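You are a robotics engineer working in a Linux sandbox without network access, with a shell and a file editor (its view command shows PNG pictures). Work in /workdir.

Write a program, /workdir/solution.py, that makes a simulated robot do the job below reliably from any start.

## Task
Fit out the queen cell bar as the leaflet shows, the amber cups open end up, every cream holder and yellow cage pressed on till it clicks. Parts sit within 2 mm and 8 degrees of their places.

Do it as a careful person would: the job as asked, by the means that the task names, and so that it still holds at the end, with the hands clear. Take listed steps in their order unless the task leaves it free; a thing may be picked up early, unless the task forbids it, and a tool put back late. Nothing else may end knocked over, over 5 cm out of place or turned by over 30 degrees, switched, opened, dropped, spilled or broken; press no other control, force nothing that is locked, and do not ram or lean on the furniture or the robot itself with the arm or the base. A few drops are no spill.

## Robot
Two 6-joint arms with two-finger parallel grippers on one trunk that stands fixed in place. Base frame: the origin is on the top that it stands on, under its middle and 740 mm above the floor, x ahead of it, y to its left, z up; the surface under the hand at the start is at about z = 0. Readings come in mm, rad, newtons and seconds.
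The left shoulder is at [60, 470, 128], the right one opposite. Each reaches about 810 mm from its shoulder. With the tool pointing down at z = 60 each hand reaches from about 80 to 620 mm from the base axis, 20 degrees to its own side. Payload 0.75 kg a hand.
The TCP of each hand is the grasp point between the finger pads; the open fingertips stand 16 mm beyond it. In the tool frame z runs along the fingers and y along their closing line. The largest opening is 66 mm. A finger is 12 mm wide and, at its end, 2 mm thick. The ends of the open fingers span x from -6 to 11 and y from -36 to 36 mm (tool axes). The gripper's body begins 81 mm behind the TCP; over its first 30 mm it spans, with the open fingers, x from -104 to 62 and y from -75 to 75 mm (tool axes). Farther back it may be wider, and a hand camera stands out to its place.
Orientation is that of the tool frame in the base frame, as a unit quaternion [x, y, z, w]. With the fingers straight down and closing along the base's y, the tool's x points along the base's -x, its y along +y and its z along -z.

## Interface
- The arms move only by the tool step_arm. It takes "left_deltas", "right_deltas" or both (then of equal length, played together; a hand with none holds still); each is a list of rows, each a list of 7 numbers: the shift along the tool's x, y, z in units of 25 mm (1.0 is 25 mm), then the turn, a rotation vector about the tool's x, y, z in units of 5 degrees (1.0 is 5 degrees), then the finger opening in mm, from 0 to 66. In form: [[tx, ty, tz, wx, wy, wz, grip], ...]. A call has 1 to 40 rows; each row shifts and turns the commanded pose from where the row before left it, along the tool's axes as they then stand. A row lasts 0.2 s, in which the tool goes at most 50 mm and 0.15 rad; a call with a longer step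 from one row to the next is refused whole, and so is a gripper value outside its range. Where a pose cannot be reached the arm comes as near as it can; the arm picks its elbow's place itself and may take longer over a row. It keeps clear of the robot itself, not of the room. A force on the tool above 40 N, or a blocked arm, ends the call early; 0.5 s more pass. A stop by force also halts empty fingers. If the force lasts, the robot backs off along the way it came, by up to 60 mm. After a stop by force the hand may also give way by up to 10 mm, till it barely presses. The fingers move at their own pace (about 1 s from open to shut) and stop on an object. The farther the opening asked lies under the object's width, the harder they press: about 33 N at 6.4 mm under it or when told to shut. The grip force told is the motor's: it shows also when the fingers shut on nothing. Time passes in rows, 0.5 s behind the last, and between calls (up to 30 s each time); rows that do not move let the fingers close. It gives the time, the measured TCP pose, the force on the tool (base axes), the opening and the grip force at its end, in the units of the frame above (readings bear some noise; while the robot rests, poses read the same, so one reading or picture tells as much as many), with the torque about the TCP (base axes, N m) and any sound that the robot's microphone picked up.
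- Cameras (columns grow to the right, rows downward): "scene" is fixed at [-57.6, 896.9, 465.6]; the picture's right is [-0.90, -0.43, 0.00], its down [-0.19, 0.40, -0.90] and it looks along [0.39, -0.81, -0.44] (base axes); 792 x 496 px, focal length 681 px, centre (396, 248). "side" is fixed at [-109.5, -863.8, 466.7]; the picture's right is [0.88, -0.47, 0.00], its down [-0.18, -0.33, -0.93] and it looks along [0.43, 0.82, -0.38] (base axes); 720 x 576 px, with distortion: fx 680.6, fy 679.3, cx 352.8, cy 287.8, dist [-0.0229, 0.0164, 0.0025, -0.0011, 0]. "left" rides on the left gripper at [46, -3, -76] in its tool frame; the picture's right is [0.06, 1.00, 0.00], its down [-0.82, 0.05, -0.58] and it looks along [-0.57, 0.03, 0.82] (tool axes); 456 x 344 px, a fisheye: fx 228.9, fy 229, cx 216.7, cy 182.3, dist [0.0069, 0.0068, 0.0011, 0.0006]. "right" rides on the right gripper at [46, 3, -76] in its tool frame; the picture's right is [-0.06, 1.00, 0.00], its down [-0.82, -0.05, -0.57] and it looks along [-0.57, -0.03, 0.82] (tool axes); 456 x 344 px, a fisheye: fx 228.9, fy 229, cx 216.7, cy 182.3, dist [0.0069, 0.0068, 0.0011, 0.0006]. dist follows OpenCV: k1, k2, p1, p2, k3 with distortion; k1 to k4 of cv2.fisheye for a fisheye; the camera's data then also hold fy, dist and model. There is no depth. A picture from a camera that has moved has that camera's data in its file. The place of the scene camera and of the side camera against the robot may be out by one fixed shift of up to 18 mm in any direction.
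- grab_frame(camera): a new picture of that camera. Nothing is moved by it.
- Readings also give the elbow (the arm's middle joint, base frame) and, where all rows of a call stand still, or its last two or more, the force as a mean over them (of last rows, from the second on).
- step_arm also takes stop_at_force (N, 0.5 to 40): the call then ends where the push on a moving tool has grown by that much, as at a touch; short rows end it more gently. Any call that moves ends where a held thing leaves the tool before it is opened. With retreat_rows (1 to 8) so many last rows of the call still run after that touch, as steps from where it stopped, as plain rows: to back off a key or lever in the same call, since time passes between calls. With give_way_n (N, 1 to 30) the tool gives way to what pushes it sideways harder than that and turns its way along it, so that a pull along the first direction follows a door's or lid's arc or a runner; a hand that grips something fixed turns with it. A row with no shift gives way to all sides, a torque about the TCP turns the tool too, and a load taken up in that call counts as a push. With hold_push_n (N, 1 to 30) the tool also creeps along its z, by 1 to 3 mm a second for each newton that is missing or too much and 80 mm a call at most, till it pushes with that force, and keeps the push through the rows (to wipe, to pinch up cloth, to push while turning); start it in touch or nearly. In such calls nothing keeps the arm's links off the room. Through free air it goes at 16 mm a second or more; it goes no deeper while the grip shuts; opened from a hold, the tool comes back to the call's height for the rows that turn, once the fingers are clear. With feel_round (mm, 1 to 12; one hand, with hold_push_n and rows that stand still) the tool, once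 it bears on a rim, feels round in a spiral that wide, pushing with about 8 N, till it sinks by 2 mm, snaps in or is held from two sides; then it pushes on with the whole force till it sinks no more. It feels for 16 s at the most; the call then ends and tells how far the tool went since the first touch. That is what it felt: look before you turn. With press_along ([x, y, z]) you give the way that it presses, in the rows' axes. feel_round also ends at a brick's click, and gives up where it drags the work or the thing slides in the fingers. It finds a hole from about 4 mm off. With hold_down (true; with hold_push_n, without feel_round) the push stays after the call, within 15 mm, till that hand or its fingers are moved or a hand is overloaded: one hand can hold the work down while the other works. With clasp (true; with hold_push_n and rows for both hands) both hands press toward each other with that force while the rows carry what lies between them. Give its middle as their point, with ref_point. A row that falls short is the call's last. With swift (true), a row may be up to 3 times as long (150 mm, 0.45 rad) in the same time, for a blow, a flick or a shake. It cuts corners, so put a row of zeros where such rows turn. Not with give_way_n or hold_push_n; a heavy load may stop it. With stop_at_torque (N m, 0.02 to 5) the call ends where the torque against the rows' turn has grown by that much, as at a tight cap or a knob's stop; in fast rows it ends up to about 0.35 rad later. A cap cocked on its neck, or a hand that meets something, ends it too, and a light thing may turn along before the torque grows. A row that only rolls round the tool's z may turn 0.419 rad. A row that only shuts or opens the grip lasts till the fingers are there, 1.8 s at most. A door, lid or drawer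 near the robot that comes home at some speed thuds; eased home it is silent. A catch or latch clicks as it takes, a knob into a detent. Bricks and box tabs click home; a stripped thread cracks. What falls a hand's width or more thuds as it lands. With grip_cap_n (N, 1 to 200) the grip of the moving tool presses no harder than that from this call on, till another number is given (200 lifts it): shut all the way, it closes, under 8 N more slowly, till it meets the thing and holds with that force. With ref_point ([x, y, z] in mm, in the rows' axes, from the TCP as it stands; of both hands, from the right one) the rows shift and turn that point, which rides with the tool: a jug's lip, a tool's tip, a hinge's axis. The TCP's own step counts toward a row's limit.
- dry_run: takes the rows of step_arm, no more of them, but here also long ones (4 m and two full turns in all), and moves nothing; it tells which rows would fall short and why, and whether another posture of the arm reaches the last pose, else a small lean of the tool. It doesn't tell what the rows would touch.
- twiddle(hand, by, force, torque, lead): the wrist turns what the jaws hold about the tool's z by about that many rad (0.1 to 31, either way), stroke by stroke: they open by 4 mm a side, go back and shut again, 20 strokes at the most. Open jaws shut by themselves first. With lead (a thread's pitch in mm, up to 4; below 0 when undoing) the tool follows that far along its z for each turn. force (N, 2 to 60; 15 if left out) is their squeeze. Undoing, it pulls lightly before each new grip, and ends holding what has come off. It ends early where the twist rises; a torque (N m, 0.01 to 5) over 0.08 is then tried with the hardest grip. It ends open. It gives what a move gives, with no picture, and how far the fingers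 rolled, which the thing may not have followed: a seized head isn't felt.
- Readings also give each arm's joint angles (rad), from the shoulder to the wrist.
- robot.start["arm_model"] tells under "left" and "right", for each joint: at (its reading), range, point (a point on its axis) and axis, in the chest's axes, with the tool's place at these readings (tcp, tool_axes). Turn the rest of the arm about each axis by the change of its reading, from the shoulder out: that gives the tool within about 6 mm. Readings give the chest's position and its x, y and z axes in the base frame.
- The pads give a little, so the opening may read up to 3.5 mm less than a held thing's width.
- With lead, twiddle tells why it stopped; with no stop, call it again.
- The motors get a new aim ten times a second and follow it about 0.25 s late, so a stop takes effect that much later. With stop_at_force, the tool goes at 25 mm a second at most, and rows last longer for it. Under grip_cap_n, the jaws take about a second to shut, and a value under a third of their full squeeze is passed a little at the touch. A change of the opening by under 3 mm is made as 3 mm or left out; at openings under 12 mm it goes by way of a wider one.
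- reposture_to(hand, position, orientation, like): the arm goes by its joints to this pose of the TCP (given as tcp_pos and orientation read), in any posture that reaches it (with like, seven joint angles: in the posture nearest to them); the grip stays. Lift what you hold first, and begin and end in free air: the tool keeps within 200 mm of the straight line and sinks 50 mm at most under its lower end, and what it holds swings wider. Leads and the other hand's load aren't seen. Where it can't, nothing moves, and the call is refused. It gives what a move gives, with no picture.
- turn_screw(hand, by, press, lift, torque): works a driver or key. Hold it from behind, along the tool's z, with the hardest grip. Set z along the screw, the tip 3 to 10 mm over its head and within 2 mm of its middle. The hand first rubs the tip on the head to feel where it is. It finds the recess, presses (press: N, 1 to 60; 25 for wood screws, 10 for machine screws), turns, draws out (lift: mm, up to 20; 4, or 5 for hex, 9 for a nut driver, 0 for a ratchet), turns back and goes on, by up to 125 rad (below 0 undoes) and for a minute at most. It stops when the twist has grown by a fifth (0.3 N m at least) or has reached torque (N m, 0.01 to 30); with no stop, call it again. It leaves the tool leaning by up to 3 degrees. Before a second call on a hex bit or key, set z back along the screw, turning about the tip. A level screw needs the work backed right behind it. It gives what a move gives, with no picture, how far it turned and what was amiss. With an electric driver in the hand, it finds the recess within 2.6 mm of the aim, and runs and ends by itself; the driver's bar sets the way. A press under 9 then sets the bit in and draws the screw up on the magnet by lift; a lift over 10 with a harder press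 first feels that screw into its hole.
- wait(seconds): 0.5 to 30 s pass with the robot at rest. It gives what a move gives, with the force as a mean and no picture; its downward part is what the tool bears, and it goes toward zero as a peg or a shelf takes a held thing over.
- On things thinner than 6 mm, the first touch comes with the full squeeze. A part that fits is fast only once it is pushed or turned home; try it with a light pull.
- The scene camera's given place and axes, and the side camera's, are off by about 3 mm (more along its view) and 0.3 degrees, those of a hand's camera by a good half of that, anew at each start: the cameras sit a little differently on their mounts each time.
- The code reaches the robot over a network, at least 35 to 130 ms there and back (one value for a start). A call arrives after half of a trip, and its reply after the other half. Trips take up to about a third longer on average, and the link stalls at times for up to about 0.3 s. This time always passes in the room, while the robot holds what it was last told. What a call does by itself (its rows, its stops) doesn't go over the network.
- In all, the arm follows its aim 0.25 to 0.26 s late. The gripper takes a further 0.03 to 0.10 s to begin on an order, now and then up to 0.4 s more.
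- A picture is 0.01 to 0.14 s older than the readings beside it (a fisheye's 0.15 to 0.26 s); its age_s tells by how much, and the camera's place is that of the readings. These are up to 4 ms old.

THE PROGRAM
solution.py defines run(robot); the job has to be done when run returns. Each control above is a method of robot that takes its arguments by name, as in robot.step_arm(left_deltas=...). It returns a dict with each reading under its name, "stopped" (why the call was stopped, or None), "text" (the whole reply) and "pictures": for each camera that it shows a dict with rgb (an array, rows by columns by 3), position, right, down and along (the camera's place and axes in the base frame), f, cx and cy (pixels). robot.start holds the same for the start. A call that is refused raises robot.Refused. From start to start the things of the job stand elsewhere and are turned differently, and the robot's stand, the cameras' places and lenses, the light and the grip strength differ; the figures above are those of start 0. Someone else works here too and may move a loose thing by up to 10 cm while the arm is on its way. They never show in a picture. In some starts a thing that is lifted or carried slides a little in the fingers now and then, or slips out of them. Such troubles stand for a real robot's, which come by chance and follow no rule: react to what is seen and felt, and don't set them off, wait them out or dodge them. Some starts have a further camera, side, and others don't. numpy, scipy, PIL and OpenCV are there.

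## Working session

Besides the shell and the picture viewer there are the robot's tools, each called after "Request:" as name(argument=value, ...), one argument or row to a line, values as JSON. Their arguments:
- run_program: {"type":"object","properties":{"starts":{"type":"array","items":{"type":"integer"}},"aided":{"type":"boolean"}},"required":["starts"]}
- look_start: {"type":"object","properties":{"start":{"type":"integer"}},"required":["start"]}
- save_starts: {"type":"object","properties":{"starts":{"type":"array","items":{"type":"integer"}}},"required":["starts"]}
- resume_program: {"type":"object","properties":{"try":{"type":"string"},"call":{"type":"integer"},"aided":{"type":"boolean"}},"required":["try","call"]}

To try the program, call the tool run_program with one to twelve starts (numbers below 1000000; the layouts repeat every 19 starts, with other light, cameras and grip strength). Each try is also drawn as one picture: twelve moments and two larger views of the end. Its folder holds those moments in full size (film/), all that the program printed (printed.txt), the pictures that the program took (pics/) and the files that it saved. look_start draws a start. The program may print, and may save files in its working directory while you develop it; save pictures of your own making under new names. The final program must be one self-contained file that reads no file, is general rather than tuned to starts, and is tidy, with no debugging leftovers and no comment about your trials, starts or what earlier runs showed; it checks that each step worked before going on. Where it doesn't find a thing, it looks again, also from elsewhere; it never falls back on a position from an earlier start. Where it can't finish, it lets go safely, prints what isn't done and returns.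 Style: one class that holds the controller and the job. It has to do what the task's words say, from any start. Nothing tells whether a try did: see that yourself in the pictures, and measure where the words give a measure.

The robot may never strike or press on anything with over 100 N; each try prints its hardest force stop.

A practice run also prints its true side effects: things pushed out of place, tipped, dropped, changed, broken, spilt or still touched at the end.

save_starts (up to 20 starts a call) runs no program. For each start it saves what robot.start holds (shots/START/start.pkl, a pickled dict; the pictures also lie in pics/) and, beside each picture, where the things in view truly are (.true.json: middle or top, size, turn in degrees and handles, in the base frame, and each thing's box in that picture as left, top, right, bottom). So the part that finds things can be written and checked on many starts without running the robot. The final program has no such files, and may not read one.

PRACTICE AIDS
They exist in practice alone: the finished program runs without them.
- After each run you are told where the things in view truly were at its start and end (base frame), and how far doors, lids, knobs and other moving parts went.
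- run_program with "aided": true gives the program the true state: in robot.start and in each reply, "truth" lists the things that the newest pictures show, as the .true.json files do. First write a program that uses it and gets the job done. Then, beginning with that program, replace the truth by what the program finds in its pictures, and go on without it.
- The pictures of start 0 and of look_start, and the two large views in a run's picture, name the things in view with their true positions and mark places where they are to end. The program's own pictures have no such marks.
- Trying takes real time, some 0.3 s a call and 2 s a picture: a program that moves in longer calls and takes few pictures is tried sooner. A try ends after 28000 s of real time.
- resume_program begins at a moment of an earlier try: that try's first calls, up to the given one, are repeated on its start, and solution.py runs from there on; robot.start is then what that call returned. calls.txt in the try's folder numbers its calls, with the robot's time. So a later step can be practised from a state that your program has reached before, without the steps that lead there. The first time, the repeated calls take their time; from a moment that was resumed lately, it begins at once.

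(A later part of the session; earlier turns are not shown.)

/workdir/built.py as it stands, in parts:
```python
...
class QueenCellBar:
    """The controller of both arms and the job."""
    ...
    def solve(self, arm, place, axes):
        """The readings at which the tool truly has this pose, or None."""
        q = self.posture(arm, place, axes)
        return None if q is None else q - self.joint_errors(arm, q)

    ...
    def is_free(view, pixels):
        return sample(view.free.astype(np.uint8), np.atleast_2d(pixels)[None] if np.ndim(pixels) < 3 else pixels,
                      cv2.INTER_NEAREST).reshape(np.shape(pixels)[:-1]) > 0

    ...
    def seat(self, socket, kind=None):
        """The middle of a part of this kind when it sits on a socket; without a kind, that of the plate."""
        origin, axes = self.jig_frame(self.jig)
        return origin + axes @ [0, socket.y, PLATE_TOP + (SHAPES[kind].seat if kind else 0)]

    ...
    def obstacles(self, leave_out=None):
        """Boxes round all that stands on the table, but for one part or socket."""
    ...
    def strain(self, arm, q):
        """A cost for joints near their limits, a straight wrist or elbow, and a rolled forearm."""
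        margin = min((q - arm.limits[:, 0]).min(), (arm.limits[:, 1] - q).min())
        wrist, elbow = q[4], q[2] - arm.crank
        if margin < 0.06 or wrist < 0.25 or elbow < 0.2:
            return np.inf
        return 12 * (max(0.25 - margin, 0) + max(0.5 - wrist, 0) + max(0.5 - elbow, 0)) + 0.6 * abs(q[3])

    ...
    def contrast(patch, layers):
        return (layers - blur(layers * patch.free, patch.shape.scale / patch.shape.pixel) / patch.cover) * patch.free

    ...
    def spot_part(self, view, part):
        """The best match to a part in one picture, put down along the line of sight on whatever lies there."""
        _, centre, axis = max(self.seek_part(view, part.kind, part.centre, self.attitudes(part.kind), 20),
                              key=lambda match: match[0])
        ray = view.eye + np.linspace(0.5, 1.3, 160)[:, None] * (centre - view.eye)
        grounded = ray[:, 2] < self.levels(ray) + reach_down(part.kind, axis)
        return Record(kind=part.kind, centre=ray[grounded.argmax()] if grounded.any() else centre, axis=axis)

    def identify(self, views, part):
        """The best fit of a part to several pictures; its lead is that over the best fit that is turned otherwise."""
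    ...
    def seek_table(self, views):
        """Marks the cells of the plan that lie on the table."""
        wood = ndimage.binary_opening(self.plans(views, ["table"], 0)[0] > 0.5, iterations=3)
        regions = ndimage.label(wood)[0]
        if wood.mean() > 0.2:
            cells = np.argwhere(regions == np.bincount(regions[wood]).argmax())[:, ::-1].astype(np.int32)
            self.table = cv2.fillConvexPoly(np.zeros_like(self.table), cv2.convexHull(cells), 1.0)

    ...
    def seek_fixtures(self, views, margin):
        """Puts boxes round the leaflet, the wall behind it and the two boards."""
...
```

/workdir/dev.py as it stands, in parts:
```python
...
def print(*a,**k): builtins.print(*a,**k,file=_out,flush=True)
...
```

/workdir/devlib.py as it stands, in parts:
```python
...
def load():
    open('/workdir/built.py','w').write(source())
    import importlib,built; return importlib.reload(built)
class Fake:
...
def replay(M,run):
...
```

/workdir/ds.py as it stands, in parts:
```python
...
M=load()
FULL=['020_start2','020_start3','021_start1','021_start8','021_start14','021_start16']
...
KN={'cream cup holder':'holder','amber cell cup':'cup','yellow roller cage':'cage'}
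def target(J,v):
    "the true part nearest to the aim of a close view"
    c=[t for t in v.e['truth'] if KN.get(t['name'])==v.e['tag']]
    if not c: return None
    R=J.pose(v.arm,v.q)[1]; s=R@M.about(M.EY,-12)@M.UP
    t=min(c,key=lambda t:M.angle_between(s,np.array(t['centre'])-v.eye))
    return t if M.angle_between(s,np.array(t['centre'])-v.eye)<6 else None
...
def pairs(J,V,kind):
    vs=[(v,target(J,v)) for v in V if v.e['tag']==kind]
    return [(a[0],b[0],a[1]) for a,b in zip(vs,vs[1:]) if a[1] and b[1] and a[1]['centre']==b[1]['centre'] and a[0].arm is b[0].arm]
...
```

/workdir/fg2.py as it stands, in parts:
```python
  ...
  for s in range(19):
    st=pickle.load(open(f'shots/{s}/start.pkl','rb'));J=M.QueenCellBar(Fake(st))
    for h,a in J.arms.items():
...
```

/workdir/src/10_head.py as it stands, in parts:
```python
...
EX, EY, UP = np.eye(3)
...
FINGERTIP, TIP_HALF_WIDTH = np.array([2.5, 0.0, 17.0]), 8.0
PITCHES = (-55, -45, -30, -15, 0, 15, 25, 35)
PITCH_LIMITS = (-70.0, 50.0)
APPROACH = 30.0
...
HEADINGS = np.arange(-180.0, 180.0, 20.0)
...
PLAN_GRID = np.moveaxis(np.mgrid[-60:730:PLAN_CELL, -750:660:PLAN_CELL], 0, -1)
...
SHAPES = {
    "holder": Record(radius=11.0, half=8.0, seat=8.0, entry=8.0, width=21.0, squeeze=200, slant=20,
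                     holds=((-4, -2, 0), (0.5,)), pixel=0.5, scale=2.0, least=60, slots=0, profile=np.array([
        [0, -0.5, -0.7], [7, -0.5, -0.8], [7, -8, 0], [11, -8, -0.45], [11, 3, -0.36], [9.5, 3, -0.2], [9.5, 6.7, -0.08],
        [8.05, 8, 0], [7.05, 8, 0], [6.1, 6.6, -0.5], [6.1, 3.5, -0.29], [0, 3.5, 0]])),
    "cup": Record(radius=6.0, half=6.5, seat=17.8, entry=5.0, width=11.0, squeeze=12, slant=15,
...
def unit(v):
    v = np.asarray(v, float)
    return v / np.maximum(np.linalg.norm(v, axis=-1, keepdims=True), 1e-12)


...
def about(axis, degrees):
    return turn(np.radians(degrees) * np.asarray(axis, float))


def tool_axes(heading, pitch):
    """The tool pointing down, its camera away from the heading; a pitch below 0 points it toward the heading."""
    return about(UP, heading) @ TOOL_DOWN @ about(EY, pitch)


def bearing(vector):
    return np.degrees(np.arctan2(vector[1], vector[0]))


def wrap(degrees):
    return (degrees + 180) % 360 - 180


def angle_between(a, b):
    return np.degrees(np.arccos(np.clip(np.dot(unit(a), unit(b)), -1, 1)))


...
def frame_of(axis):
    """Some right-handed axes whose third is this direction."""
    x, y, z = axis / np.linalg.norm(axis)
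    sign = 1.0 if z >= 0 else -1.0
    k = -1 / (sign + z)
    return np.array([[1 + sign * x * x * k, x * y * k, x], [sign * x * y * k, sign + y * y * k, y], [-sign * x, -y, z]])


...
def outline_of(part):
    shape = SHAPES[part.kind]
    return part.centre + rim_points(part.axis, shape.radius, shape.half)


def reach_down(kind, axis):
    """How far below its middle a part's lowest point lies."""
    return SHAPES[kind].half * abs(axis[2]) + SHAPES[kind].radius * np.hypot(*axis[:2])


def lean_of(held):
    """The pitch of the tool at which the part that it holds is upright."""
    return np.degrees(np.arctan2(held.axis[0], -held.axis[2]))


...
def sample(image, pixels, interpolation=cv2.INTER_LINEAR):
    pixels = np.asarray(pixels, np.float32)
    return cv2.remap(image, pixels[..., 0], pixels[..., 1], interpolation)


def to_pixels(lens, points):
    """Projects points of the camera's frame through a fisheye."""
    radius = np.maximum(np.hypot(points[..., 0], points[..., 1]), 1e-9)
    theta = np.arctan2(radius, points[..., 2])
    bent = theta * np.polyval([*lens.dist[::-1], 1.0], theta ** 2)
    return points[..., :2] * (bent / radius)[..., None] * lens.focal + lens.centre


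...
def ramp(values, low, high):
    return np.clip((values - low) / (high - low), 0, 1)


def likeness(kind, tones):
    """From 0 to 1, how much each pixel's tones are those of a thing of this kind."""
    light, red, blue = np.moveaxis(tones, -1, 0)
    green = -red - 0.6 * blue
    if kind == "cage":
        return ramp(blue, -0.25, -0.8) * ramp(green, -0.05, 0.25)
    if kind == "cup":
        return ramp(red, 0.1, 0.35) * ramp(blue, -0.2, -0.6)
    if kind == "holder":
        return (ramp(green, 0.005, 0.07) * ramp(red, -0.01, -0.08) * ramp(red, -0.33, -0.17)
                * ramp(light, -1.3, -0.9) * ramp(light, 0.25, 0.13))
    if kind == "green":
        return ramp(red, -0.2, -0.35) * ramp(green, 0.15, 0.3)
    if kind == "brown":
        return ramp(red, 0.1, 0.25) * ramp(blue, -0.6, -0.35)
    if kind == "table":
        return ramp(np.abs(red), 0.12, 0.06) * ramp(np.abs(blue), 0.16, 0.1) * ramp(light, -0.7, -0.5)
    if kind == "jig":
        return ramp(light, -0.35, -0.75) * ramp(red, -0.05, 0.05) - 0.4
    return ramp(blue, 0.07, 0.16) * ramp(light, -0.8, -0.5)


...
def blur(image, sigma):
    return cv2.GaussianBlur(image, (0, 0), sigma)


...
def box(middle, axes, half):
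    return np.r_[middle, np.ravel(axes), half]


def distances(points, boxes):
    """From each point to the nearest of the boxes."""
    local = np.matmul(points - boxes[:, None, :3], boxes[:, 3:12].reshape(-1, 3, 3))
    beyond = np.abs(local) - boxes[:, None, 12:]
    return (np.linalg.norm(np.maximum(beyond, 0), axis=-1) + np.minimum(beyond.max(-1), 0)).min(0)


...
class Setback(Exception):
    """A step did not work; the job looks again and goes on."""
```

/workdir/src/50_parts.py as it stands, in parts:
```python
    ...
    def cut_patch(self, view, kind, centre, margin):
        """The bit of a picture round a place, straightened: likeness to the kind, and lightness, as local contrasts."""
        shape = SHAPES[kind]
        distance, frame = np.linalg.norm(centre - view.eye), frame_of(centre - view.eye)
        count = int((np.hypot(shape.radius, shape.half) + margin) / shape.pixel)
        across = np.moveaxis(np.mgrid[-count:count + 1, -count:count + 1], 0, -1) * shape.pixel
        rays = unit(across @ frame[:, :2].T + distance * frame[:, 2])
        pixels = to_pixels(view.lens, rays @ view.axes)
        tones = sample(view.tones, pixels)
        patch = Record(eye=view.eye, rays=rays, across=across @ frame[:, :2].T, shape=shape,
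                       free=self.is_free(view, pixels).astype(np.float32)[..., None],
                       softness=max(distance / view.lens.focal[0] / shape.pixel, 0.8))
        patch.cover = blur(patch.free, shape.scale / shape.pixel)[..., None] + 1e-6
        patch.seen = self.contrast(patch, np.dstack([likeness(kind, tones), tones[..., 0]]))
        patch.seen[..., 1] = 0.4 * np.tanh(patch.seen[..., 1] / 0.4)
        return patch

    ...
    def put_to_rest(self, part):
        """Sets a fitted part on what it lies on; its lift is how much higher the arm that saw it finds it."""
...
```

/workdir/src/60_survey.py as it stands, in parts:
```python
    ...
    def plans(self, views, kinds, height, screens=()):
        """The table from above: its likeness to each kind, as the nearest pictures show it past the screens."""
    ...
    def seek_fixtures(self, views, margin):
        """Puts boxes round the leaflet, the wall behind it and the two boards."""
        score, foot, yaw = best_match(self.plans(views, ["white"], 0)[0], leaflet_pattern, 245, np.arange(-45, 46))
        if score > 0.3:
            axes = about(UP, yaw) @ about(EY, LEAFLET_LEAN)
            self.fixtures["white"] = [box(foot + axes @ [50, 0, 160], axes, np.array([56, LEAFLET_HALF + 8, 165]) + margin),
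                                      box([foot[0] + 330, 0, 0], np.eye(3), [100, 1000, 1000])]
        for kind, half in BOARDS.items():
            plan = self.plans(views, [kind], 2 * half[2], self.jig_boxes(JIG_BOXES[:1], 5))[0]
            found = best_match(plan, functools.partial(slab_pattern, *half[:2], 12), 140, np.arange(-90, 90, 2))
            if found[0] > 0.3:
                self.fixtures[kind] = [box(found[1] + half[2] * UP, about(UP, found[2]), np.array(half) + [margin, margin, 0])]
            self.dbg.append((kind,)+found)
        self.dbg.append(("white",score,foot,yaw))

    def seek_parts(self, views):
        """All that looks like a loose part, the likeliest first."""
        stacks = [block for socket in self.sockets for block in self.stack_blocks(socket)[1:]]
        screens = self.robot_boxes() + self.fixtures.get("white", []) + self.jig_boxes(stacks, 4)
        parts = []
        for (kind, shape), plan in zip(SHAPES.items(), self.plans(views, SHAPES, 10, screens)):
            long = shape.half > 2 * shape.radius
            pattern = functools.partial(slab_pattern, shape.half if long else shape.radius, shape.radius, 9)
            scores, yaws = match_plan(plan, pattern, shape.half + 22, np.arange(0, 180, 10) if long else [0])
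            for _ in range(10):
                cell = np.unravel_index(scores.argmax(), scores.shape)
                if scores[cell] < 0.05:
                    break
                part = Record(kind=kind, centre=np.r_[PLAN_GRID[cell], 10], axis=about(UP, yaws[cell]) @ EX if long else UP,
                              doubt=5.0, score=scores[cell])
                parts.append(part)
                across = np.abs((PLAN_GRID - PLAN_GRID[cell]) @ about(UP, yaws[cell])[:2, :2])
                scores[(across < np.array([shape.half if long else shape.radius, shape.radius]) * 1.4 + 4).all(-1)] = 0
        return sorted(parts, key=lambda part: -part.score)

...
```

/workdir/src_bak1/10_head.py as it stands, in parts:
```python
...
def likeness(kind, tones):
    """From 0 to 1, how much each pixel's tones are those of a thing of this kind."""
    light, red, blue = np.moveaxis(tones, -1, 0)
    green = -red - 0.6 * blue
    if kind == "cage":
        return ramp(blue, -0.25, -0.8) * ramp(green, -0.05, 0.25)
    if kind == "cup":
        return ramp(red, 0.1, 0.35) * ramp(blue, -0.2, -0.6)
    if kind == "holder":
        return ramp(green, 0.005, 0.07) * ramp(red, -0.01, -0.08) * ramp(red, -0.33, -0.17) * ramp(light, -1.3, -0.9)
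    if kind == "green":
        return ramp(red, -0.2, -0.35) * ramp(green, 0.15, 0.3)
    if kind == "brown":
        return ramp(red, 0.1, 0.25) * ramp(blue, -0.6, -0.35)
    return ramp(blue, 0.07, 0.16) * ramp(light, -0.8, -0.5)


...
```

View /workdir/v/a.png

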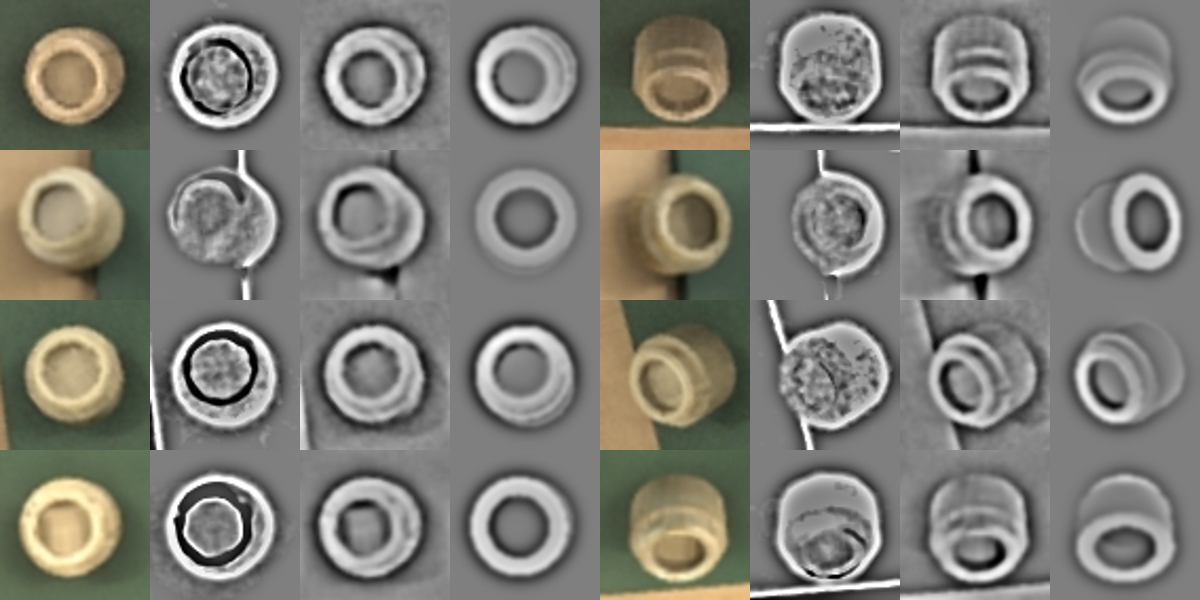

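```bash
cd /workdir; python3 - <<'E'
p='src/10_head.py'; s=open(p).read()
s=s.replace("""        return (ramp(green, 0.005, 0.07) * ramp(red, -0.01, -0.08) * ramp(red, -0.33, -0.17)
                * ramp(light, -1.3, -0.9) * ramp(light, 0.25, 0.13))""","""        return ramp(green, 0.005, 0.07) * ramp(red, -0.01, -0.08) * ramp(red, -0.33, -0.17) * ramp(light, -1.3, -0.9)""")
open(p,'w').write(s)
E
cat > t11.py <<'E'
from ds import *
from scipy import ndimage
kind='holder'; mode=sys.argv[1]; rng=np.random.default_rng(0); ims=[]
def cut_patch(self, view, kind, centre, margin):
        shape = M.SHAPES[kind]
        distance, frame = np.linalg.norm(centre - view.eye), M.frame_of(centre - view.eye)
        count = int((np.hypot(shape.radius, shape.half) + margin) / shape.pixel)
        across = np.moveaxis(np.mgrid[-count:count + 1, -count:count + 1], 0, -1) * shape.pixel
        rays = M.unit(across @ frame[:, :2].T + distance * frame[:, 2])
        pixels = M.to_pixels(view.lens, rays @ view.axes)
        tones = M.sample(view.tones, pixels)
        patch = Record(eye=view.eye, rays=rays, across=across @ frame[:, :2].T, shape=shape,
                       free=self.is_free(view, pixels).astype(np.float32)[..., None],
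                       softness=max(distance / view.lens.focal[0] / shape.pixel, 0.8))
        patch.cover = M.blur(patch.free, shape.scale / shape.pixel)[..., None] + 1e-6
        like=M.likeness(kind, tones); light=tones[...,0]
        if 'o' in mode: like=cv2.morphologyEx(like,cv2.MORPH_OPEN,cv2.getStructuringElement(cv2.MORPH_ELLIPSE,(7,7)))
        if 'c' in mode: light=np.maximum(light,-.55)
        if 'i' in mode:
            g=M.blur(cv2.dilate(M.ramp(light,-.6,-.8)*(1-like),np.ones((5,5))),1.)
            light=light*(1-g)+g*M.blur(light*(1-g),4)/(M.blur(1-g,4)+1e-3)
        if 'g' in mode:
            g=M.blur(cv2.dilate(M.likeness('green',tones),np.ones((5,5))),1.)
            light=light*(1-g)+g*(M.blur(light*(1-g),4)-.3e-2)/(M.blur(1-g,4)+1e-2)
        patch.seen = self.contrast(patch, np.dstack([like,light]))
        patch.seen[..., 1] = 0.4 * np.tanh(patch.seen[..., 1] / 0.4)
        return patch
M.QueenCellBar.cut_patch=cut_patch
o=[]
for run in FULL:
    J,V,L=replay(M,run); J.dbg=[]; J.seek_table(V[2:12]); J.seek_fixtures(V[2:12],2)
    for a,b,t in pairs(J,V,kind):
        t0=time.time(); c=np.array(t['centre'],float)
        p=J.spot_part(a,Record(kind=kind,centre=c*[1,1,0]+[*rng.normal(0,4,2),10]))
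        f=J.identify([a,b],p)
        o.append('%s%d:%.0f/%.0f z%.1f'%('G' if c[2]>9 else 'w',M.angle_between(f.axis,UP),f.lead,f.score,(f.centre-c)[2]))
print(mode,'\n  ',' | '.join(x for x in o if x[0]=='G'),'\n  ',' | '.join(x for x in o if x[0]=='w'))
E
(for m in n o oc; do python3 t11.py $m; done > v/1.txt)& for m in og oi g; do python3 t11.py $m; done > v/2.txt; wait; cat v/1.txt v/2.txt
```

```text
n 
   G1:255/967 z1.4 | G3:27/664 z-0.2 | G1:104/1066 z1.4 | G0:148/1053 z2.1 | G174:34/262 z-2.2 | G2:262/1118 z-0.5 | G1:41/686 z-0.2 | G0:263/1128 z-0.6 | G2:246/1073 z-0.4 | G1:38/626 z0.6 | G1:191/996 z1.7 
   w6:205/205 z0.3 | w8:186/350 z1.0 | w2:150/166 z1.5 | w1:210/210 z1.1 | w5:188/241 z0.2 | w7:205/205 z1.4 | w3:201/231 z-0.0 | w3:233/244 z-0.4 | w5:155/155 z0.1 | w4:182/208 z0.5 | w5:154/154 z-0.0 | w1:280/352 z-0.5 | w4:188/288 z0.2
o 
   G1:204/606 z1.5 | G2:59/478 z-0.3 | G1:98/770 z1.4 | G1:135/736 z2.2 | G22:103/269 z1.8 | G3:202/635 z-0.2 | G1:72/506 z-0.2 | G0:253/761 z-0.6 | G1:241/703 z-0.2 | G2:62/539 z0.7 | G2:171/738 z1.8 
   w6:172/172 z0.4 | w7:206/249 z1.2 | w2:149/151 z1.7 | w1:123/123 z1.1 | w4:171/179 z0.3 | w7:170/170 z1.5 | w3:177/177 z0.2 | w3:181/181 z-0.4 | w4:106/106 z0.2 | w4:175/183 z0.6 | w5:142/142 z0.1 | w1:255/255 z-0.3 | w3:189/214 z0.5
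oc 
   G1:183/468 z1.5 | G1:70/387 z-0.3 | G1:112/667 z1.5 | G1:136/586 z2.4 | G19:74/194 z2.2 | G3:181/485 z-0.2 | G2:100/444 z-0.2 | G0:203/550 z-0.5 | G1:202/577 z-0.2 | G3:73/499 z0.7 | G2:181/624 z2.0 
   w7:148/148 z0.5 | w6:169/169 z1.5 | w3:146/147 z1.4 | w2:75/75 z1.0 | w4:169/179 z0.3 | w7:122/122 z1.4 | w3:166/166 z0.1 | w3:179/179 z-0.4 | w5:15/15 z0.3 | w4:160/162 z0.7 | w5:142/142 z0.1 | w1:209/209 z-0.3 | w4:186/208 z0.4
og 
   G1:152/390 z1.5 | G1:54/260 z-0.2 | G1:85/457 z1.5 | G2:79/443 z2.2 | G18:38/128 z2.3 | G3:141/305 z-0.3 | G2:93/326 z-0.2 | G0:172/408 z-0.6 | G1:155/408 z-0.2 | G2:78/361 z0.8 | G3:127/490 z1.8 
   w6:172/172 z0.4 | w7:206/249 z1.2 | w2:149/151 z1.7 | w1:123/123 z1.1 | w4:171/179 z0.3 | w7:170/170 z1.5 | w3:177/177 z0.2 | w3:181/181 z-0.4 | w5:106/106 z0.2 | w4:175/183 z0.6 | w5:142/142 z0.1 | w1:255/255 z-0.3 | w3:189/214 z0.5
oi 
   G1:160/386 z1.6 | G1:95/342 z-0.3 | G1:99/556 z1.5 | G2:115/494 z2.2 | G17:40/144 z2.3 | G4:113/304 z-0.2 | G2:113/423 z-0.1 | G1:129/415 z-0.4 | G2:179/485 z-0.1 | G2:80/469 z0.6 | G4:150/532 z1.7 
   w7:137/137 z0.4 | w6:104/104 z1.1 | w3:135/135 z1.4 | w3:26/26 z1.1 | w4:171/179 z0.3 | w8:82/82 z1.5 | w3:153/153 z0.1 | w3:180/180 z-0.4 | w5:-9/-9 z0.2 | w4:163/163 z0.6 | w5:142/142 z0.1 | w1:158/158 z-0.4 | w4:180/180 z0.5
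g 
   G0:205/753 z1.4 | G3:21/437 z-0.1 | G1:77/744 z1.4 | G0:106/761 z2.0 | G174:29/183 z-2.4 | G3:201/791 z-0.6 | G0:53/498 z-0.4 | G1:208/778 z-0.6 | G2:190/779 z-0.4 | G0:42/448 z0.7 | G2:145/747 z1.5 
   w6:205/205 z0.3 | w8:186/350 z1.0 | w2:150/166 z1.5 | w1:210/210 z1.1 | w5:188/241 z0.2 | w7:205/205 z1.4 | w3:201/231 z-0.0 | w3:233/244 z-0.4 | w5:155/155 z0.2 | w4:182/208 z0.5 | w5:154/154 z-0.0 | w1:280/352 z-0.5 | w4:188/288 z0.2
```

```bash
cd /workdir; python3 - <<'E'
p='src/10_head.py'; s=open(p).read()
s=s.replace('''    if kind == "green":''','''    if kind == "far holder":
        return likeness("holder", tones) * ramp(light, 0.25, 0.13)
    if kind == "green":''')
open(p,'w').write(s)
p='src/60_survey.py'; s=open(p).read()
s=s.replace("self.plans(views, SHAPES, 10, screens)",'self.plans(views, ("far holder", "cup", "cage"), 10, screens)')
s=s.replace('''            self.dbg.append((kind,)+found)
        self.dbg.append(("white",score,foot,yaw))
''','')
open(p,'w').write(s)
p='src/50_parts.py'; s=open(p).read()
s=s.replace('''        patch.seen = self.contrast(patch, np.dstack([likeness(kind, tones), tones[..., 0]]))
''','''        alike = likeness(kind, tones)
        if kind == "holder":
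            # Where the green board borders on wood, a thin seam has the holder's colour.
            alike = cv2.morphologyEx(blur(alike, 0.8), cv2.MORPH_OPEN, cv2.getStructuringElement(cv2.MORPH_ELLIPSE, (7, 7)))
        patch.seen = self.contrast(patch, np.dstack([alike, tones[..., 0]]))
''')
open(p,'w').write(s)
E
cat > src/70_choose.py <<'E'

    # ------------------------------------------------------------------ choosing a move

    @staticmethod
    def holds(part, axes, pitch):
        """Places of the tool at which the fingertips lie beside a part, the best first."""
        shape, sine = SHAPES[part.kind], np.sin(np.radians(pitch))
        if abs(part.axis[2]) > 0.7:
            tip = FINGERTIP - TIP_HALF_WIDTH * sine * EX
            return [part.centre + along * part.axis * np.sign(part.axis[2]) - axes @ tip for along in shape.holds[0]]
        return [part.centre + along * part.axis + (TIP_HALF_WIDTH * abs(sine) - depth) * UP - axes @ FINGERTIP
                for depth in (shape.radius - 2.5, shape.radius * 0.35) for along in shape.holds[1]]

    def grasps(self, part, arms):
        """The ways to take hold of a part: for each arm and each attitude of the part in the hand, the best."""
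        shape, boxes, best = SHAPES[part.kind], self.obstacles(part), {}
        top = part.centre[2] + reach_down(part.kind, part.axis)
        for arm, heading, pitch in itertools.product(arms, bearing(part.axis) + HEADINGS, PITCHES):
            axes = tool_axes(heading, pitch)
            skew = abs(axes[:, 1] @ part.axis)
            if skew > (0.45 if abs(part.axis[2]) > 0.7 else 0.1):
                continue
            for (rank, place), room in itertools.product(enumerate(self.holds(part, axes, pitch)), (16, 9)):
                grasp = self.stance(arm, place, axes, boxes, shape.width + room, top - (place + axes @ FINGERTIP)[2] + 22)
                if grasp:
                    grasp.opening, grasp.held = shape.width + room, self.as_held(part, place, axes)
                    grasp.cost += 0.7 * rank + 0.3 * (16 - room) + 0.03 * abs(pitch) + 10 * skew + arm.parked
                    key = arm.hand, round(lean_of(grasp.held) / 8)
                    best[key] = min(best.get(key, grasp), grasp, key=lambda each: each.cost)
                    break
        return list(best.values())

    @staticmethod
    def as_held(part, place, axes):
        """A part's pose in the frame of a tool whose fingers have shut on it."""
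        return Record(kind=part.kind, centre=(part.centre - place) @ axes * [1, 0, 1], axis=unit(part.axis @ axes * [1, 0, 1]))

    @staticmethod
    def setting_pose(held, target, heading, tilt, on_socket):
        """The tool's pose that brings a held part, at this tilt, to its seat or just over a spot on the table."""
        axes = tool_axes(heading, lean_of(held) - tilt)
        place = target - axes @ held.centre
        if not on_socket:
            tips = FINGERTIP + np.outer((-1, 1), TIP_HALF_WIDTH * EX)
            place[2] = target[2] + max(0.7 - (outline_of(held) @ axes[2]).min(), 2.0 - (tips @ axes[2]).min())
        return place, axes

    def landing(self, arm, held, target, tilt, boxes, socket=None):
        """The best posture in which to put a held part on a socket or a spot; or None."""
        shape, found = SHAPES[held.kind], []
        opening = shape.width + (10 if socket else 18)
        rise = APPROACH if socket else max(APPROACH, shape.half + 15)
        for heading in HEADINGS:
            stance = self.stance(arm, *self.setting_pose(held, target, heading, tilt, bool(socket)), boxes, opening, rise)
            if stance:
                stance.target, stance.heading, stance.tilt, stance.socket, stance.opening = target, heading, tilt, socket, opening
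                stance.cost += 2 * abs(np.sin(np.radians(heading) - self.jig[2])) if socket else 0
                found.append(stance)
        return min(found, key=lambda stance: stance.cost, default=None)

    def socket_landing(self, arm, held, sockets):
        landings = [self.landing(arm, held, self.seat(socket, held.kind), 0, self.obstacles(socket), socket) for socket in sockets]
        return min(filter(None, landings), key=lambda landing: landing.cost, default=None)

    def spots(self, part, sockets):
        """Free spots on the table, each with a cost for the way there and for the way on to a socket."""
        shape, boxes = SHAPES[part.kind], self.obstacles(part)
        upright = Record(kind=part.kind, centre=FINGERTIP + shape.holds[0][0] * UP, axis=-UP)
        fitters = [arm for arm in self.arms.values() if self.socket_landing(arm, upright, sockets)] or self.arms.values()
        points = np.insert(PLAN_GRID[::9, ::9][ndimage.minimum_filter(self.table, 41)[::9, ::9] > 0], 2, 0.0, axis=1)
        rooms = np.minimum(distances(points + 10 * UP, boxes), distances(points + 90 * UP, boxes) - 60)
        found = []
        for point, room in zip(points, rooms):
            if room > 30 and point[0] > 100:
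                strains = [12 + np.linalg.norm(point - arm.shoulder) / 100 if q is None else min(self.strain(arm, q), 17)
                           for arm in fitters for q in [self.solve(arm, point + 80 * UP, tool_axes(0, 0))]]
                way = np.linalg.norm(point - part.centre) + 0.5 * np.linalg.norm(point[:2] - self.jig[:2])
                found.append(Record(point=point, cost=min(strains) + way / 120 + max(60 - room, 0) / 15))
        return sorted(found, key=lambda spot: spot.cost)

    def spot_landing(self, arm, held, tilt, spots, boxes):
        found = []
        for spot in [spot for spot in spots if np.linalg.norm(spot.point - arm.shoulder) < 720][:70]:
            landing = self.landing(arm, held, spot.point, tilt, boxes)
            if landing:
                landing.cost += spot.cost
                found.append(landing)
            if len(found) == 6:
                break
        return min(found, key=lambda landing: landing.cost, default=None)

    def choose_move(self, part, sockets, arms):
        """A grasp and a landing: on a socket if that can be, else on the table, so that the part is nearer to it."""
        options, slant = [], SHAPES[part.kind].slant
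        for grasp in self.grasps(part, arms):
            lean = lean_of(grasp.held)
            if abs(lean) < 17:
                options.append((grasp.cost + 0.1 * abs(lean), grasp, None))
            for (rest, detour), aslant in itertools.product(((0, 12), (90, 28), (-90, 28), (180, 45)), {-slant, 0, slant}):
                if PITCH_LIMITS[0] <= wrap(lean - rest - aslant) <= PITCH_LIMITS[1]:
                    options.append((grasp.cost + detour + 0.15 * abs(aslant), grasp, rest + aslant))
        best, spots = (np.inf, None, None), None
        for cost, grasp, tilt in sorted(options, key=lambda option: option[0]):
            if cost + (0 if tilt is None else 2) > best[0]:
                continue
            if tilt is None:
                landing = self.socket_landing(grasp.arm, grasp.held, sockets)
            else:
                spots = self.spots(part, sockets) if spots is None else spots
                landing = self.spot_landing(grasp.arm, grasp.held, tilt, spots, self.obstacles(part))
            if landing and cost + landing.cost < best[0]:
                best = (cost + landing.cost, grasp, landing)
        if best[1] is None:
            raise Setback(f"no way was found to move a {part.kind}")
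        return best[1:]
E
cat > t12.py <<'E'
from ds import *
T=pickle.load(open('truth.pkl','rb'))
JIG={0:(300,0),1:(300,0),2:(200,-150),3:(200,-50),5:(250,-100),8:(250,-150),9:(160,-50),10:(200,0),14:(250,-150),16:(250,-100)}
PEG={14:(260,-480,-105),16:(210,-490,-55)}
rng=np.random.default_rng(int(sys.argv[2]) if len(sys.argv)>2 else 0)
for s in eval(sys.argv[1]):
    J=M.QueenCellBar(Fake(pickle.load(open(f'shots/{s}/start.pkl','rb')))); J.jig=np.array([*JIG[s],0.])
    J.table=((M.PLAN_GRID[...,0]<700)&(abs(M.PLAN_GRID[...,1]+50)<620)).astype(np.float32)
    for a in J.arms.values(): a.q=a.home.copy(); a.parked=True
    for t in T[s]:
        c=np.array(t['centre'],float); R=M.about(UP,t['yaw']); h=np.array(t['size'])/2
        if t['name']=='leaflet':
            R=M.about(UP,t['yaw']+90); foot=c*[1,1,0]-R[:,0]*96.5; L=R@M.about(EY,34)
            J.fixtures['white']=[M.box(foot+L@[50,0,160],L,[58,220,167]),M.box([foot[0]+330,0,0],np.eye(3),[100,1000,1000])]
        elif 'board' in t['name']: J.fixtures['green' if 'green' in t['name'] else 'brown']=[M.box(c*[1,1,0]+h[2]*UP,R,h+[2,2,0])]
        else:
            tl=t['tilt']; ax=M.about(UP,t['yaw']+180*rng.integers(2))@M.about(EY,tl)@UP
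            J.parts.append(J.put_to_rest(Record(kind=KN[t['name']],centre=c,axis=ax,doubt=3.)))
    print('== layout',s,JIG[s])
    for k,kind in enumerate(M.KINDS):
        for p in [p for p in J.parts if p.kind==kind]:
            o='%s %s t%.0f: '%(kind,p.centre.round(),M.angle_between(p.axis,UP)); t0=time.time()
            for n in range(4):
                S=[x for x in J.sockets if len(x.stack)==k]
                try: g,l=J.choose_move(p,S,list(J.arms.values()))
                except M.Setback as e: o+='FAIL'; break
                pitch=np.degrees(np.arctan2(g.axes[2,0],-g.axes[2,2]))
                o+='[%s p%.0f c%.1f op%d -> %s t%d h%d c%.1f] '%(g.arm.hand[0],-pitch,g.cost,g.opening,'S%d'%l.socket.y if l.socket else l.target[:2].round(),l.tilt,l.heading,l.cost)
                if l.socket: l.socket.stack.append(kind); J.parts=[x for x in J.parts if x is not p]; break
                p.centre=l.place+l.axes@g.held.centre; p.axis=l.axes@g.held.axis
                if abs(p.axis[2])>.7: p.axis=UP*np.sign(p.axis[2])
                else: p.axis=M.unit(p.axis*[1,1,0])
                p.centre[2]=M.reach_down(kind,p.axis)
            print(o,'%.0fs'%(time.time()-t0))
E
python3 t12.py '[0,1,2,3,5]' > v/1.txt & python3 t12.py '[8,9,10,14,16]' > v/2.txt; wait; cat v/1.txt v/2.txt
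```

```text
== layout 0 (300, 0)
holder [359. 495.   8.] t0: [l p-0 c1.4 op37 -> S75 t0 h0 c0.5]  1s
holder [275. 463.   8.] t0: [l p-0 c1.4 op37 -> S25 t0 h0 c0.6]  1s
holder [325. 227.   8.] t0: [l p-0 c3.6 op37 -> S-25 t0 h0 c0.6]  1s
holder [414. -68.   8.] t0: [r p-0 c1.5 op37 -> S-75 t0 h0 c0.5]  1s
cup [529. 314.   6.] t0: [l p-0 c1.5 op27 -> S75 t0 h0 c0.5]  1s
cup [280. 326.   6.] t0: [l p-0 c2.4 op27 -> S25 t0 h0 c0.6]  1s
cup [267. 255.   6.] t0: [l p-0 c2.4 op27 -> S-25 t0 h0 c0.6]  1s
cup [240. 212.   6.] t0: [l p15 c3.8 op27 -> S-75 t0 h-20 c1.5]  1s
cage [ 276. -359.   12.] t90: [r p-25 c3.2 op37 -> [ 237. -318.] t0 h-60 c3.3] [r p-0 c1.3 op37 -> S-75 t0 h0 c0.5]  2s
cage [422.  -8.  12.] t90: [l p15 c2.9 op37 -> [426.  60.] t-90 h-40 c2.5] [l p-0 c2.3 op37 -> [426.  60.] t-90 h-40 c1.9] [l p-0 c2.3 op37 -> [426.  60.] t-90 h-40 c1.9] [l p-0 c2.3 op37 -> [426.  60.] t-90 h-40 c1.9]  4s
cage [ 443. -408.   12.] t90: [r p-25 c3.5 op37 -> [ 507. -372.] t0 h-80 c3.8] [r p-0 c1.3 op37 -> S-25 t0 h0 c0.6]  2s
cage [ 374. -464.   12.] t90: [r p-25 c3.2 op37 -> [ 372. -507.] t0 h80 c4.0] [r p-0 c1.3 op37 -> S25 t0 h-180 c1.0]  2s
== layout 1 (300, 0)
holder [322. 407.   8.] t0: [l p-0 c3.5 op37 -> S75 t0 h0 c0.5]  2s
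holder [408. 444.   8.] t0: [l p-0 c1.3 op37 -> S25 t0 h0 c0.6]  1s
holder [321. 290.   8.] t0: [l p-0 c3.6 op37 -> S-25 t0 h0 c0.6]  2s
holder [376. -55.   8.] t0: [r p-0 c1.5 op37 -> S-75 t0 h0 c0.5]  1s
cup [279. 399.   6.] t0: [l p-0 c2.3 op27 -> S75 t0 h0 c0.5]  1s
cup [558. 266.   6.] t0: [l p-0 c1.4 op27 -> S25 t0 h0 c0.6]  1s
cup [262. 300.   6.] t0: [l p-0 c2.4 op27 -> S-25 t0 h0 c0.6]  1s
cup [447. 248.   6.] t0: [l p15 c1.9 op27 -> S-75 t0 h-20 c1.5]  1s
cage [ 465. -151.   12.] t90: [r p-25 c3.4 op37 -> [ 480. -102.] t0 h120 c3.5] [r p-0 c1.6 op37 -> S-75 t0 h0 c0.5]  2s
cage [ 424. -214.   12.] t90: [r p-25 c3.0 op37 -> [ 426. -210.] t0 h120 c2.5] [r p-0 c1.3 op37 -> S-25 t0 h0 c0.6]  2s
cage [ 200. -342.   12.] t90: [r p-0 c2.2 op37 -> [ 129. -264.] t90 h60 c3.1] [r p-0 c2.2 op37 -> [ 129. -264.] t90 h60 c2.3] [r p-0 c2.2 op37 -> [ 129. -264.] t90 h60 c2.3] [r p-0 c2.2 op37 -> [ 129. -264.] t90 h60 c2.3]  4s
cage [ 260. -412.   12.] t90: [r p-25 c3.2 op37 -> [ 264. -480.] t0 h100 c3.9] [r p-0 c1.3 op37 -> S25 t0 h-180 c1.0]  2s
== layout 2 (200, -150)
holder [115. 237.   8.] t0: [l p-0 c1.5 op37 -> S75 t0 h0 c0.7]  1s
holder [280. 175.   8.] t0: [l p-15 c4.6 op37 -> S25 t0 h140 c2.5]  2s
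holder [265.  99.   8.] t0: [r p15 c4.8 op37 -> S-75 t0 h0 c0.9]  2s
holder [324. -26.   8.] t0: [r p-0 c1.6 op37 -> S-25 t0 h0 c0.5]  2s
cup [243. 248.   6.] t0: [l p-0 c2.4 op27 -> S75 t0 h-180 c1.0]  1s
cup [220. 175.   6.] t0: [l p15 c3.7 op27 -> S25 t0 h-60 c2.4]  1s
cup [220. 125.   6.] t0: [r p15 c3.9 op27 -> S-75 t0 h0 c0.8]  2s
cup [344. -74.   6.] t0: [r p-0 c1.6 op27 -> S-25 t0 h0 c0.5]  1s
cage [ 316. -432.   12.] t90: [r p-25 c3.5 op37 -> [ 399. -480.] t0 h-100 c3.6] [r p-0 c1.3 op37 -> S-75 t0 h0 c0.5]  2s
cage [ 289. -378.   12.] t90: [r p-25 c2.9 op37 -> [ 318. -399.] t0 h100 c3.1] [r p-0 c1.3 op37 -> S-25 t0 h0 c0.5]  2s
cage [ 302. -262.   12.] t90: [r p-25 c3.4 op37 -> [ 318. -345.] t0 h120 c3.0] [r p-0 c1.3 op37 -> S25 t0 h0 c0.5]  2s
cage [ 299. -600.   12.] t90: [r p-25 c2.9 op37 -> [ 345. -561.] t0 h-100 c3.7] [r p-0 c1.4 op37 -> S75 t0 h0 c0.5]  2s
== layout 3 (200, -50)
holder [311. 315.  11.] t20: [l p-15 c3.7 op37 -> S75 t0 h0 c0.7]  1s
holder [375. 222.   8.] t0: [l p-0 c3.7 op37 -> S25 t0 h0 c0.7]  2s
holder [359. 169.   8.] t0: [l p-0 c3.6 op37 -> S-25 t0 h0 c0.7]  2s
holder [53. 80.  8.] t0: [l p-15 c3.2 op37 -> S-75 t0 h140 c2.9]  3s
cup [224. 326.   6.] t0: [l p-0 c1.4 op27 -> S75 t0 h0 c0.6]  1s
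cup [315. 224.   6.] t0: [l p-0 c2.4 op27 -> S25 t0 h0 c0.6]  1s
cup [314. 174.   6.] t0: [l p-0 c2.4 op27 -> S-25 t0 h-180 c1.0]  1s
cup [324.  72.   6.] t90: [l p-0 c5.2 op20 -> [345.   6.] t-90 h-40 c2.4] [l p-0 c2.3 op27 -> [345. -21.] t-90 h-40 c1.8] [l p-0 c2.3 op27 -> [345. -21.] t-90 h-40 c1.6] [l p-0 c2.3 op27 -> [345. -21.] t-90 h-40 c1.6]  20s
cage [ 358. -349.   12.] t90: [r p-25 c11.4 op30 -> [ 426. -264.] t0 h120 c3.7] [r p-0 c1.3 op37 -> S-25 t0 h0 c0.5]  2s
cage [ 275. -518.   12.] t90: [r p-25 c3.1 op37 -> [ 264. -561.] t0 h80 c3.9] [r p-0 c1.4 op37 -> S25 t0 h0 c0.6]  2s
cage [ 176. -352.   12.] t90: [r p-25 c2.9 op37 -> [ 345. -156.] t90 h60 c3.7] [r p-25 c4.8 op37 -> [ 372. -156.] t0 h120 c2.6] [r p-0 c1.4 op37 -> S75 t0 h0 c0.6]  3s
cage [ 186. -224.   12.] t90: [r p-25 c3.7 op37 -> [ 102. -264.] t0 h160 c3.3] [r p-0 c1.4 op37 -> [ 102. -264.] t0 h60 c1.9] [r p-0 c1.4 op37 -> [ 102. -264.] t0 h60 c1.9] [r p-0 c1.4 op37 -> [ 102. -264.] t0 h60 c1.9]  5s
== layout 5 (250, -100)
holder [ 97. 209.   8.] t0: [l p-0 c1.5 op37 -> S75 t0 h0 c0.6]  1s
holder [205. 140.   8.] t0: [l p-0 c1.4 op37 -> S25 t0 h-180 c2.9]  1s
holder [367. 184.   8.] t0: [l p15 c4.6 op37 -> S-25 t0 h-60 c3.8]  1s
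holder [366. -26.   8.] t0: [r p-0 c1.5 op37 -> S-75 t0 h0 c0.5]  1s
cup [313. 287.   6.] t0: [l p-0 c2.4 op27 -> S75 t0 h0 c0.6]  1s
cup [310. 238.   6.] t0: [l p-15 c3.5 op27 -> S25 t0 h-180 c1.1]  1s
cup [307. 188.   6.] t0: [l p15 c3.7 op27 -> S-25 t0 h-60 c4.5]  1s
cup [331.  94.   8.] t25: [l p-0 c1.8 op27 -> [372.   6.] t0 h-60 c3.4] [r p-0 c1.5 op27 -> S-75 t0 h0 c0.5]  4s
cage [ 388. -223.   12.] t90: [r p-25 c3.4 op37 -> [ 507. -372.] t0 h100 c4.6] [r p-0 c1.3 op37 -> S-75 t0 h0 c0.4]  2s
cage [ 338. -109.   12.] t90: [r p-0 c2.3 op37 -> [372. -75.] t90 h40 c2.4] [r p-0 c2.2 op37 -> [372. -75.] t90 h40 c2.1] [r p-0 c2.2 op37 -> [372. -75.] t90 h40 c2.1] [r p-0 c2.2 op37 -> [372. -75.] t90 h40 c2.1]  4s
cage [ 374. -536.   12.] t90: [r p-25 c3.3 op37 -> [ 426. -561.] t0 h-100 c3.8] [r p-0 c1.3 op37 -> S-25 t0 h0 c0.4]  1s
cage [ 375. -317.   12.] t90: [r p-25 c3.2 op37 -> [ 453. -372.] t0 h100 c3.6] [r p-0 c1.2 op37 -> S25 t0 h0 c0.5]  2s
== layout 8 (250, -150)
holder [460. 238.   8.] t0: [l p-15 c3.0 op37 -> S75 t0 h-180 c1.2]  1s
holder [401. 103.   8.] t0: [l p15 c4.6 op37 -> S25 t0 h-60 c3.8]  2s
holder [220. 174.   8.] t0: [l p-0 c1.4 op37 -> [156.  87.] t0 h-60 c2.4] [r p-0 c1.6 op37 -> S-75 t0 h0 c0.5]  3s
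holder [ 353. -120.    8.] t0: [r p-0 c1.6 op37 -> S-25 t0 h0 c0.5]  1s
cup [261. 212.   6.] t0: [l p-15 c1.8 op27 -> S75 t0 h-180 c1.1]  1s
cup [341. 105.   6.] t0: [r p-15 c6.7 op27 -> S-75 t0 h0 c0.5]  1s
cup [339.  55.   6.] t0: [r p15 c3.8 op27 -> S25 t0 h0 c0.8]  2s
cup [337.   5.   6.] t0: [r p-0 c2.5 op27 -> S-25 t0 h0 c0.5]  1s
cage [ 207. -334.   12.] t90: [r p55 c6.6 op37 -> [ 102. -264.] t0 h80 c2.2] [r p-0 c1.4 op37 -> S-75 t0 h0 c0.4]  2s
cage [ 338. -405.   18.] t102: [r p-35 c2.4 op37 -> [ 399. -345.] t0 h100 c3.2] [r p-0 c1.3 op37 -> S-25 t0 h0 c0.4]  1s
cage [ 358. -173.   12.] t90: [r p-25 c3.0 op37 -> [ 399. -183.] t0 h120 c2.4] [r p-0 c1.4 op37 -> S25 t0 h0 c0.4]  1s
cage [ 387. -580.   12.] t90: [r p45 c9.2 op30 -> [ 453. -534.] t-90 h-120 c4.2] [r p-25 c3.4 op37 -> [ 453. -507.] t0 h-100 c3.2] [r p-0 c1.3 op37 -> S75 t0 h0 c0.5]  3s
== layout 9 (160, -50)
holder [312. 380.   8.] t0: [l p-0 c1.3 op37 -> S75 t0 h0 c0.6]  1s
holder [204. 265.   8.] t0: [l p-0 c3.6 op37 -> S25 t0 h0 c0.7]  2s
holder [312. 218.   8.] t0: [l p-0 c1.4 op37 -> S-25 t0 h0 c0.7]  1s
holder [223.  80.   8.] t0: [r p-0 c1.9 op37 -> S-75 t0 h0 c0.6]  1s
cup [184. 322.   6.] t0: [l p-0 c2.4 op27 -> S75 t0 h0 c0.6]  1s
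cup [170. 275.   6.] t0: [l p-0 c2.5 op27 -> S25 t0 h0 c0.7]  1s
cup [170. 225.   6.] t0: [l p-0 c2.5 op27 -> S-25 t0 h0 c0.7]  1s
cup [122. 195.   6.] t90: [l p-0 c4.4 op20 -> [291.  33.] t-90 h-40 c3.7] [l p-0 c2.2 op27 -> [291.  33.] t-90 h-40 c1.8] [l p-0 c2.2 op27 -> [291.  33.] t-90 h-40 c1.8] [l p-0 c2.2 op27 -> [291.  33.] t-90 h-40 c1.8]  8s
cage [255. -93.  12.] t90: [r p-25 c7.8 op30 -> [ 291. -102.] t0 h100 c3.6] [r p-0 c1.4 op37 -> S-25 t0 h0 c0.5]  2s
cage [ 322. -503.   12.] t90: [r p-35 c3.4 op37 -> [ 318. -534.] t0 h-120 c3.4] [r p-0 c1.3 op37 -> S25 t0 h0 c0.6]  3s
cage [ 221. -351.   12.] t90: [r p-35 c4.6 op37 -> [ 129. -291.] t0 h-180 c3.8] [r p-0 c1.4 op37 -> S75 t0 h0 c0.7]  2s
cage [ 246. -296.   12.] t90: [r p-0 c2.2 op37 -> [ 183. -291.] t90 h40 c3.0] [r p-0 c2.2 op37 -> [ 183. -291.] t90 h40 c2.5] [r p-0 c2.2 op37 -> [ 183. -291.] t90 h40 c2.5] [r p-0 c2.2 op37 -> [ 183. -291.] t90 h40 c2.5]  5s
== layout 10 (200, 0)
holder [241. 439.  11.] t21: [l p-15 c3.2 op37 -> S75 t0 h0 c0.7]  1s
holder [153. 284.   8.] t0: [l p-0 c1.5 op37 -> S25 t0 h0 c0.6]  1s
holder [341. 312.   8.] t0: [l p-0 c3.5 op37 -> S-25 t0 h0 c0.7]  2s
holder [59. 83.  8.] t0: [l p-15 c3.1 op37 -> S-75 t0 h-180 c1.2]  2s
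cup [269. 405.   6.] t0: [l p-0 c2.3 op27 -> S75 t0 h0 c0.5]  1s
cup [275. 355.   6.] t0: [l p-0 c2.4 op27 -> S25 t0 h0 c0.6]  1s
cup [281. 305.   6.] t0: [l p-0 c2.4 op27 -> S-25 t0 h0 c0.6]  1s
cup [287. 256.   6.] t0: [l p-0 c2.4 op27 -> S-75 t0 h-180 c1.0]  1s
cage [ 167. -158.   12.] t90: FAIL 1s
cage [ 353. -334.   12.] t90: [r p-25 c3.6 op37 -> [ 453. -264.] t0 h120 c3.9] [r p-0 c1.3 op37 -> S-75 t0 h0 c0.5]  2s
cage [ 319. -420.   12.] t90: [r p-25 c3.5 op37 -> [ 372. -399.] t0 h100 c3.7] [r p-0 c1.3 op37 -> S-25 t0 h0 c0.6]  2s
cage [ 323. -239.   12.] t90: [r p-25 c3.3 op37 -> [ 372. -210.] t0 h120 c3.0] [r p-0 c1.3 op37 -> S25 t0 h0 c0.6]  1s
== layout 14 (250, -150)
holder [199. 157.   8.] t0: [l p-0 c1.4 op37 -> S75 t0 h-180 c2.9]  1s
holder [456. 128.   8.] t0: [l p15 c2.7 op37 -> S25 t0 h-80 c4.2]  1s
holder [331. 122.   8.] t0: [l p-0 c3.6 op37 -> [156.  87.] t0 h-60 c3.1] [r p-0 c1.6 op37 -> S-75 t0 h0 c0.5]  4s
holder [329.  -1.   8.] t0: [r p-0 c1.5 op37 -> S-25 t0 h0 c0.5]  1s
cup [265. 242.   6.] t0: [l p-15 c3.5 op27 -> S75 t0 h-180 c1.1]  1s
cup [299. 198.   6.] t0: [l p15 c3.7 op27 -> S25 t0 h-60 c4.5]  1s
cup [271. 121.   6.] t0: [r p15 c4.2 op27 -> S-75 t0 h0 c0.8]  2s
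cup [168. -15.   6.] t0: [r p-0 c1.5 op27 -> S-25 t0 h0 c0.5]  2s
cage [ 222. -542.   18.] t102: [r p-15 c1.9 op37 -> [ 291. -561.] t90 h-20 c3.6] [r p-0 c2.2 op37 -> [ 291. -561.] t90 h-40 c2.6] [r p-0 c2.2 op37 -> [ 291. -561.] t90 h-40 c2.6] [r p-0 c2.2 op37 -> [ 291. -561.] t90 h-40 c2.6]  10s
cage [ 235. -456.   18.] t101: [r p-15 c1.9 op37 -> [ 264. -453.] t90 h0 c4.1] [r p-0 c2.1 op37 -> [ 291. -399.] t90 h0 c3.4] [r p-0 c2.1 op37 -> [ 291. -372.] t90 h20 c3.0] [r p-0 c2.1 op37 -> [ 291. -372.] t90 h20 c2.8]  8s
cage [ 189. -373.   12.] t90: [r p-25 c7.9 op37 -> [ 102. -237.] t0 h-20 c3.5] [r p-0 c1.5 op37 -> S-75 t0 h0 c0.4]  2s
cage [ 400. -446.   12.] t90: [r p-25 c5.0 op37 -> [ 426. -534.] t0 h80 c4.0] [r p-0 c1.3 op37 -> S-25 t0 h0 c0.4]  2s
== layout 16 (250, -100)
holder [141. 227.   8.] t0: [l p-0 c1.5 op37 -> S75 t0 h0 c0.6]  1s
holder [351. 251.   8.] t0: [l p-0 c3.5 op37 -> S25 t0 h-180 c3.0]  2s
holder [362. 205.   8.] t0: [l p15 c4.6 op37 -> S-25 t0 h-60 c3.8]  2s
holder [329.  26.   8.] t0: [r p-0 c1.6 op37 -> S-75 t0 h0 c0.5]  2s
cup [266. 296.   6.] t90: [l p15 c6.9 op20 -> [183. 249.] t90 h-60 c2.8] [l p-0 c2.2 op27 -> [183. 249.] t90 h-40 c2.4] [l p-0 c2.2 op27 -> [183. 249.] t90 h-40 c2.4] [l p-0 c2.2 op27 -> [183. 249.] t90 h-40 c2.4]  12s
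cup [308. 261.   6.] t0: [l p-0 c2.4 op27 -> S75 t0 h0 c0.6]  1s
cup [304. 198.   6.] t0: [l p-15 c3.5 op27 -> S25 t0 h-180 c1.1]  1s
cup [303. 127.   6.] t0: [l p15 c3.4 op27 -> S-25 t0 h-60 c4.4]  1s
cage [ 300. -243.   12.] t90: [r p-15 c3.0 op37 -> [ 291. -345.] t90 h20 c2.6] [r p-25 c7.8 op37 -> [ 291. -345.] t0 h120 c2.5] [r p-0 c1.3 op37 -> S-25 t0 h0 c0.4]  4s
cage [ 290. -605.   12.] t90: [r p-25 c3.2 op37 -> [ 291. -588.] t0 h-120 c3.4] [r p-0 c1.4 op37 -> S25 t0 h0 c0.5]  1s
cage [ 388. -246.   12.] t90: [r p-0 c2.4 op37 -> [ 345. -318.] t-90 h20 c2.5] [r p-0 c2.1 op37 -> [ 345. -318.] t-90 h20 c1.9] [r p-0 c2.1 op37 -> [ 345. -318.] t-90 h20 c1.9] [r p-0 c2.1 op37 -> [ 345. -318.] t-90 h20 c1.9]  3s
cage [ 357. -178.   12.] t90: [r p-15 c3.0 op37 -> [ 372. -156.] t90 h60 c2.2] [r p-25 c4.3 op37 -> [ 372. -102.] t0 h100 c3.4] [r p-0 c1.4 op37 -> S75 t0 h0 c0.6]  2s
```

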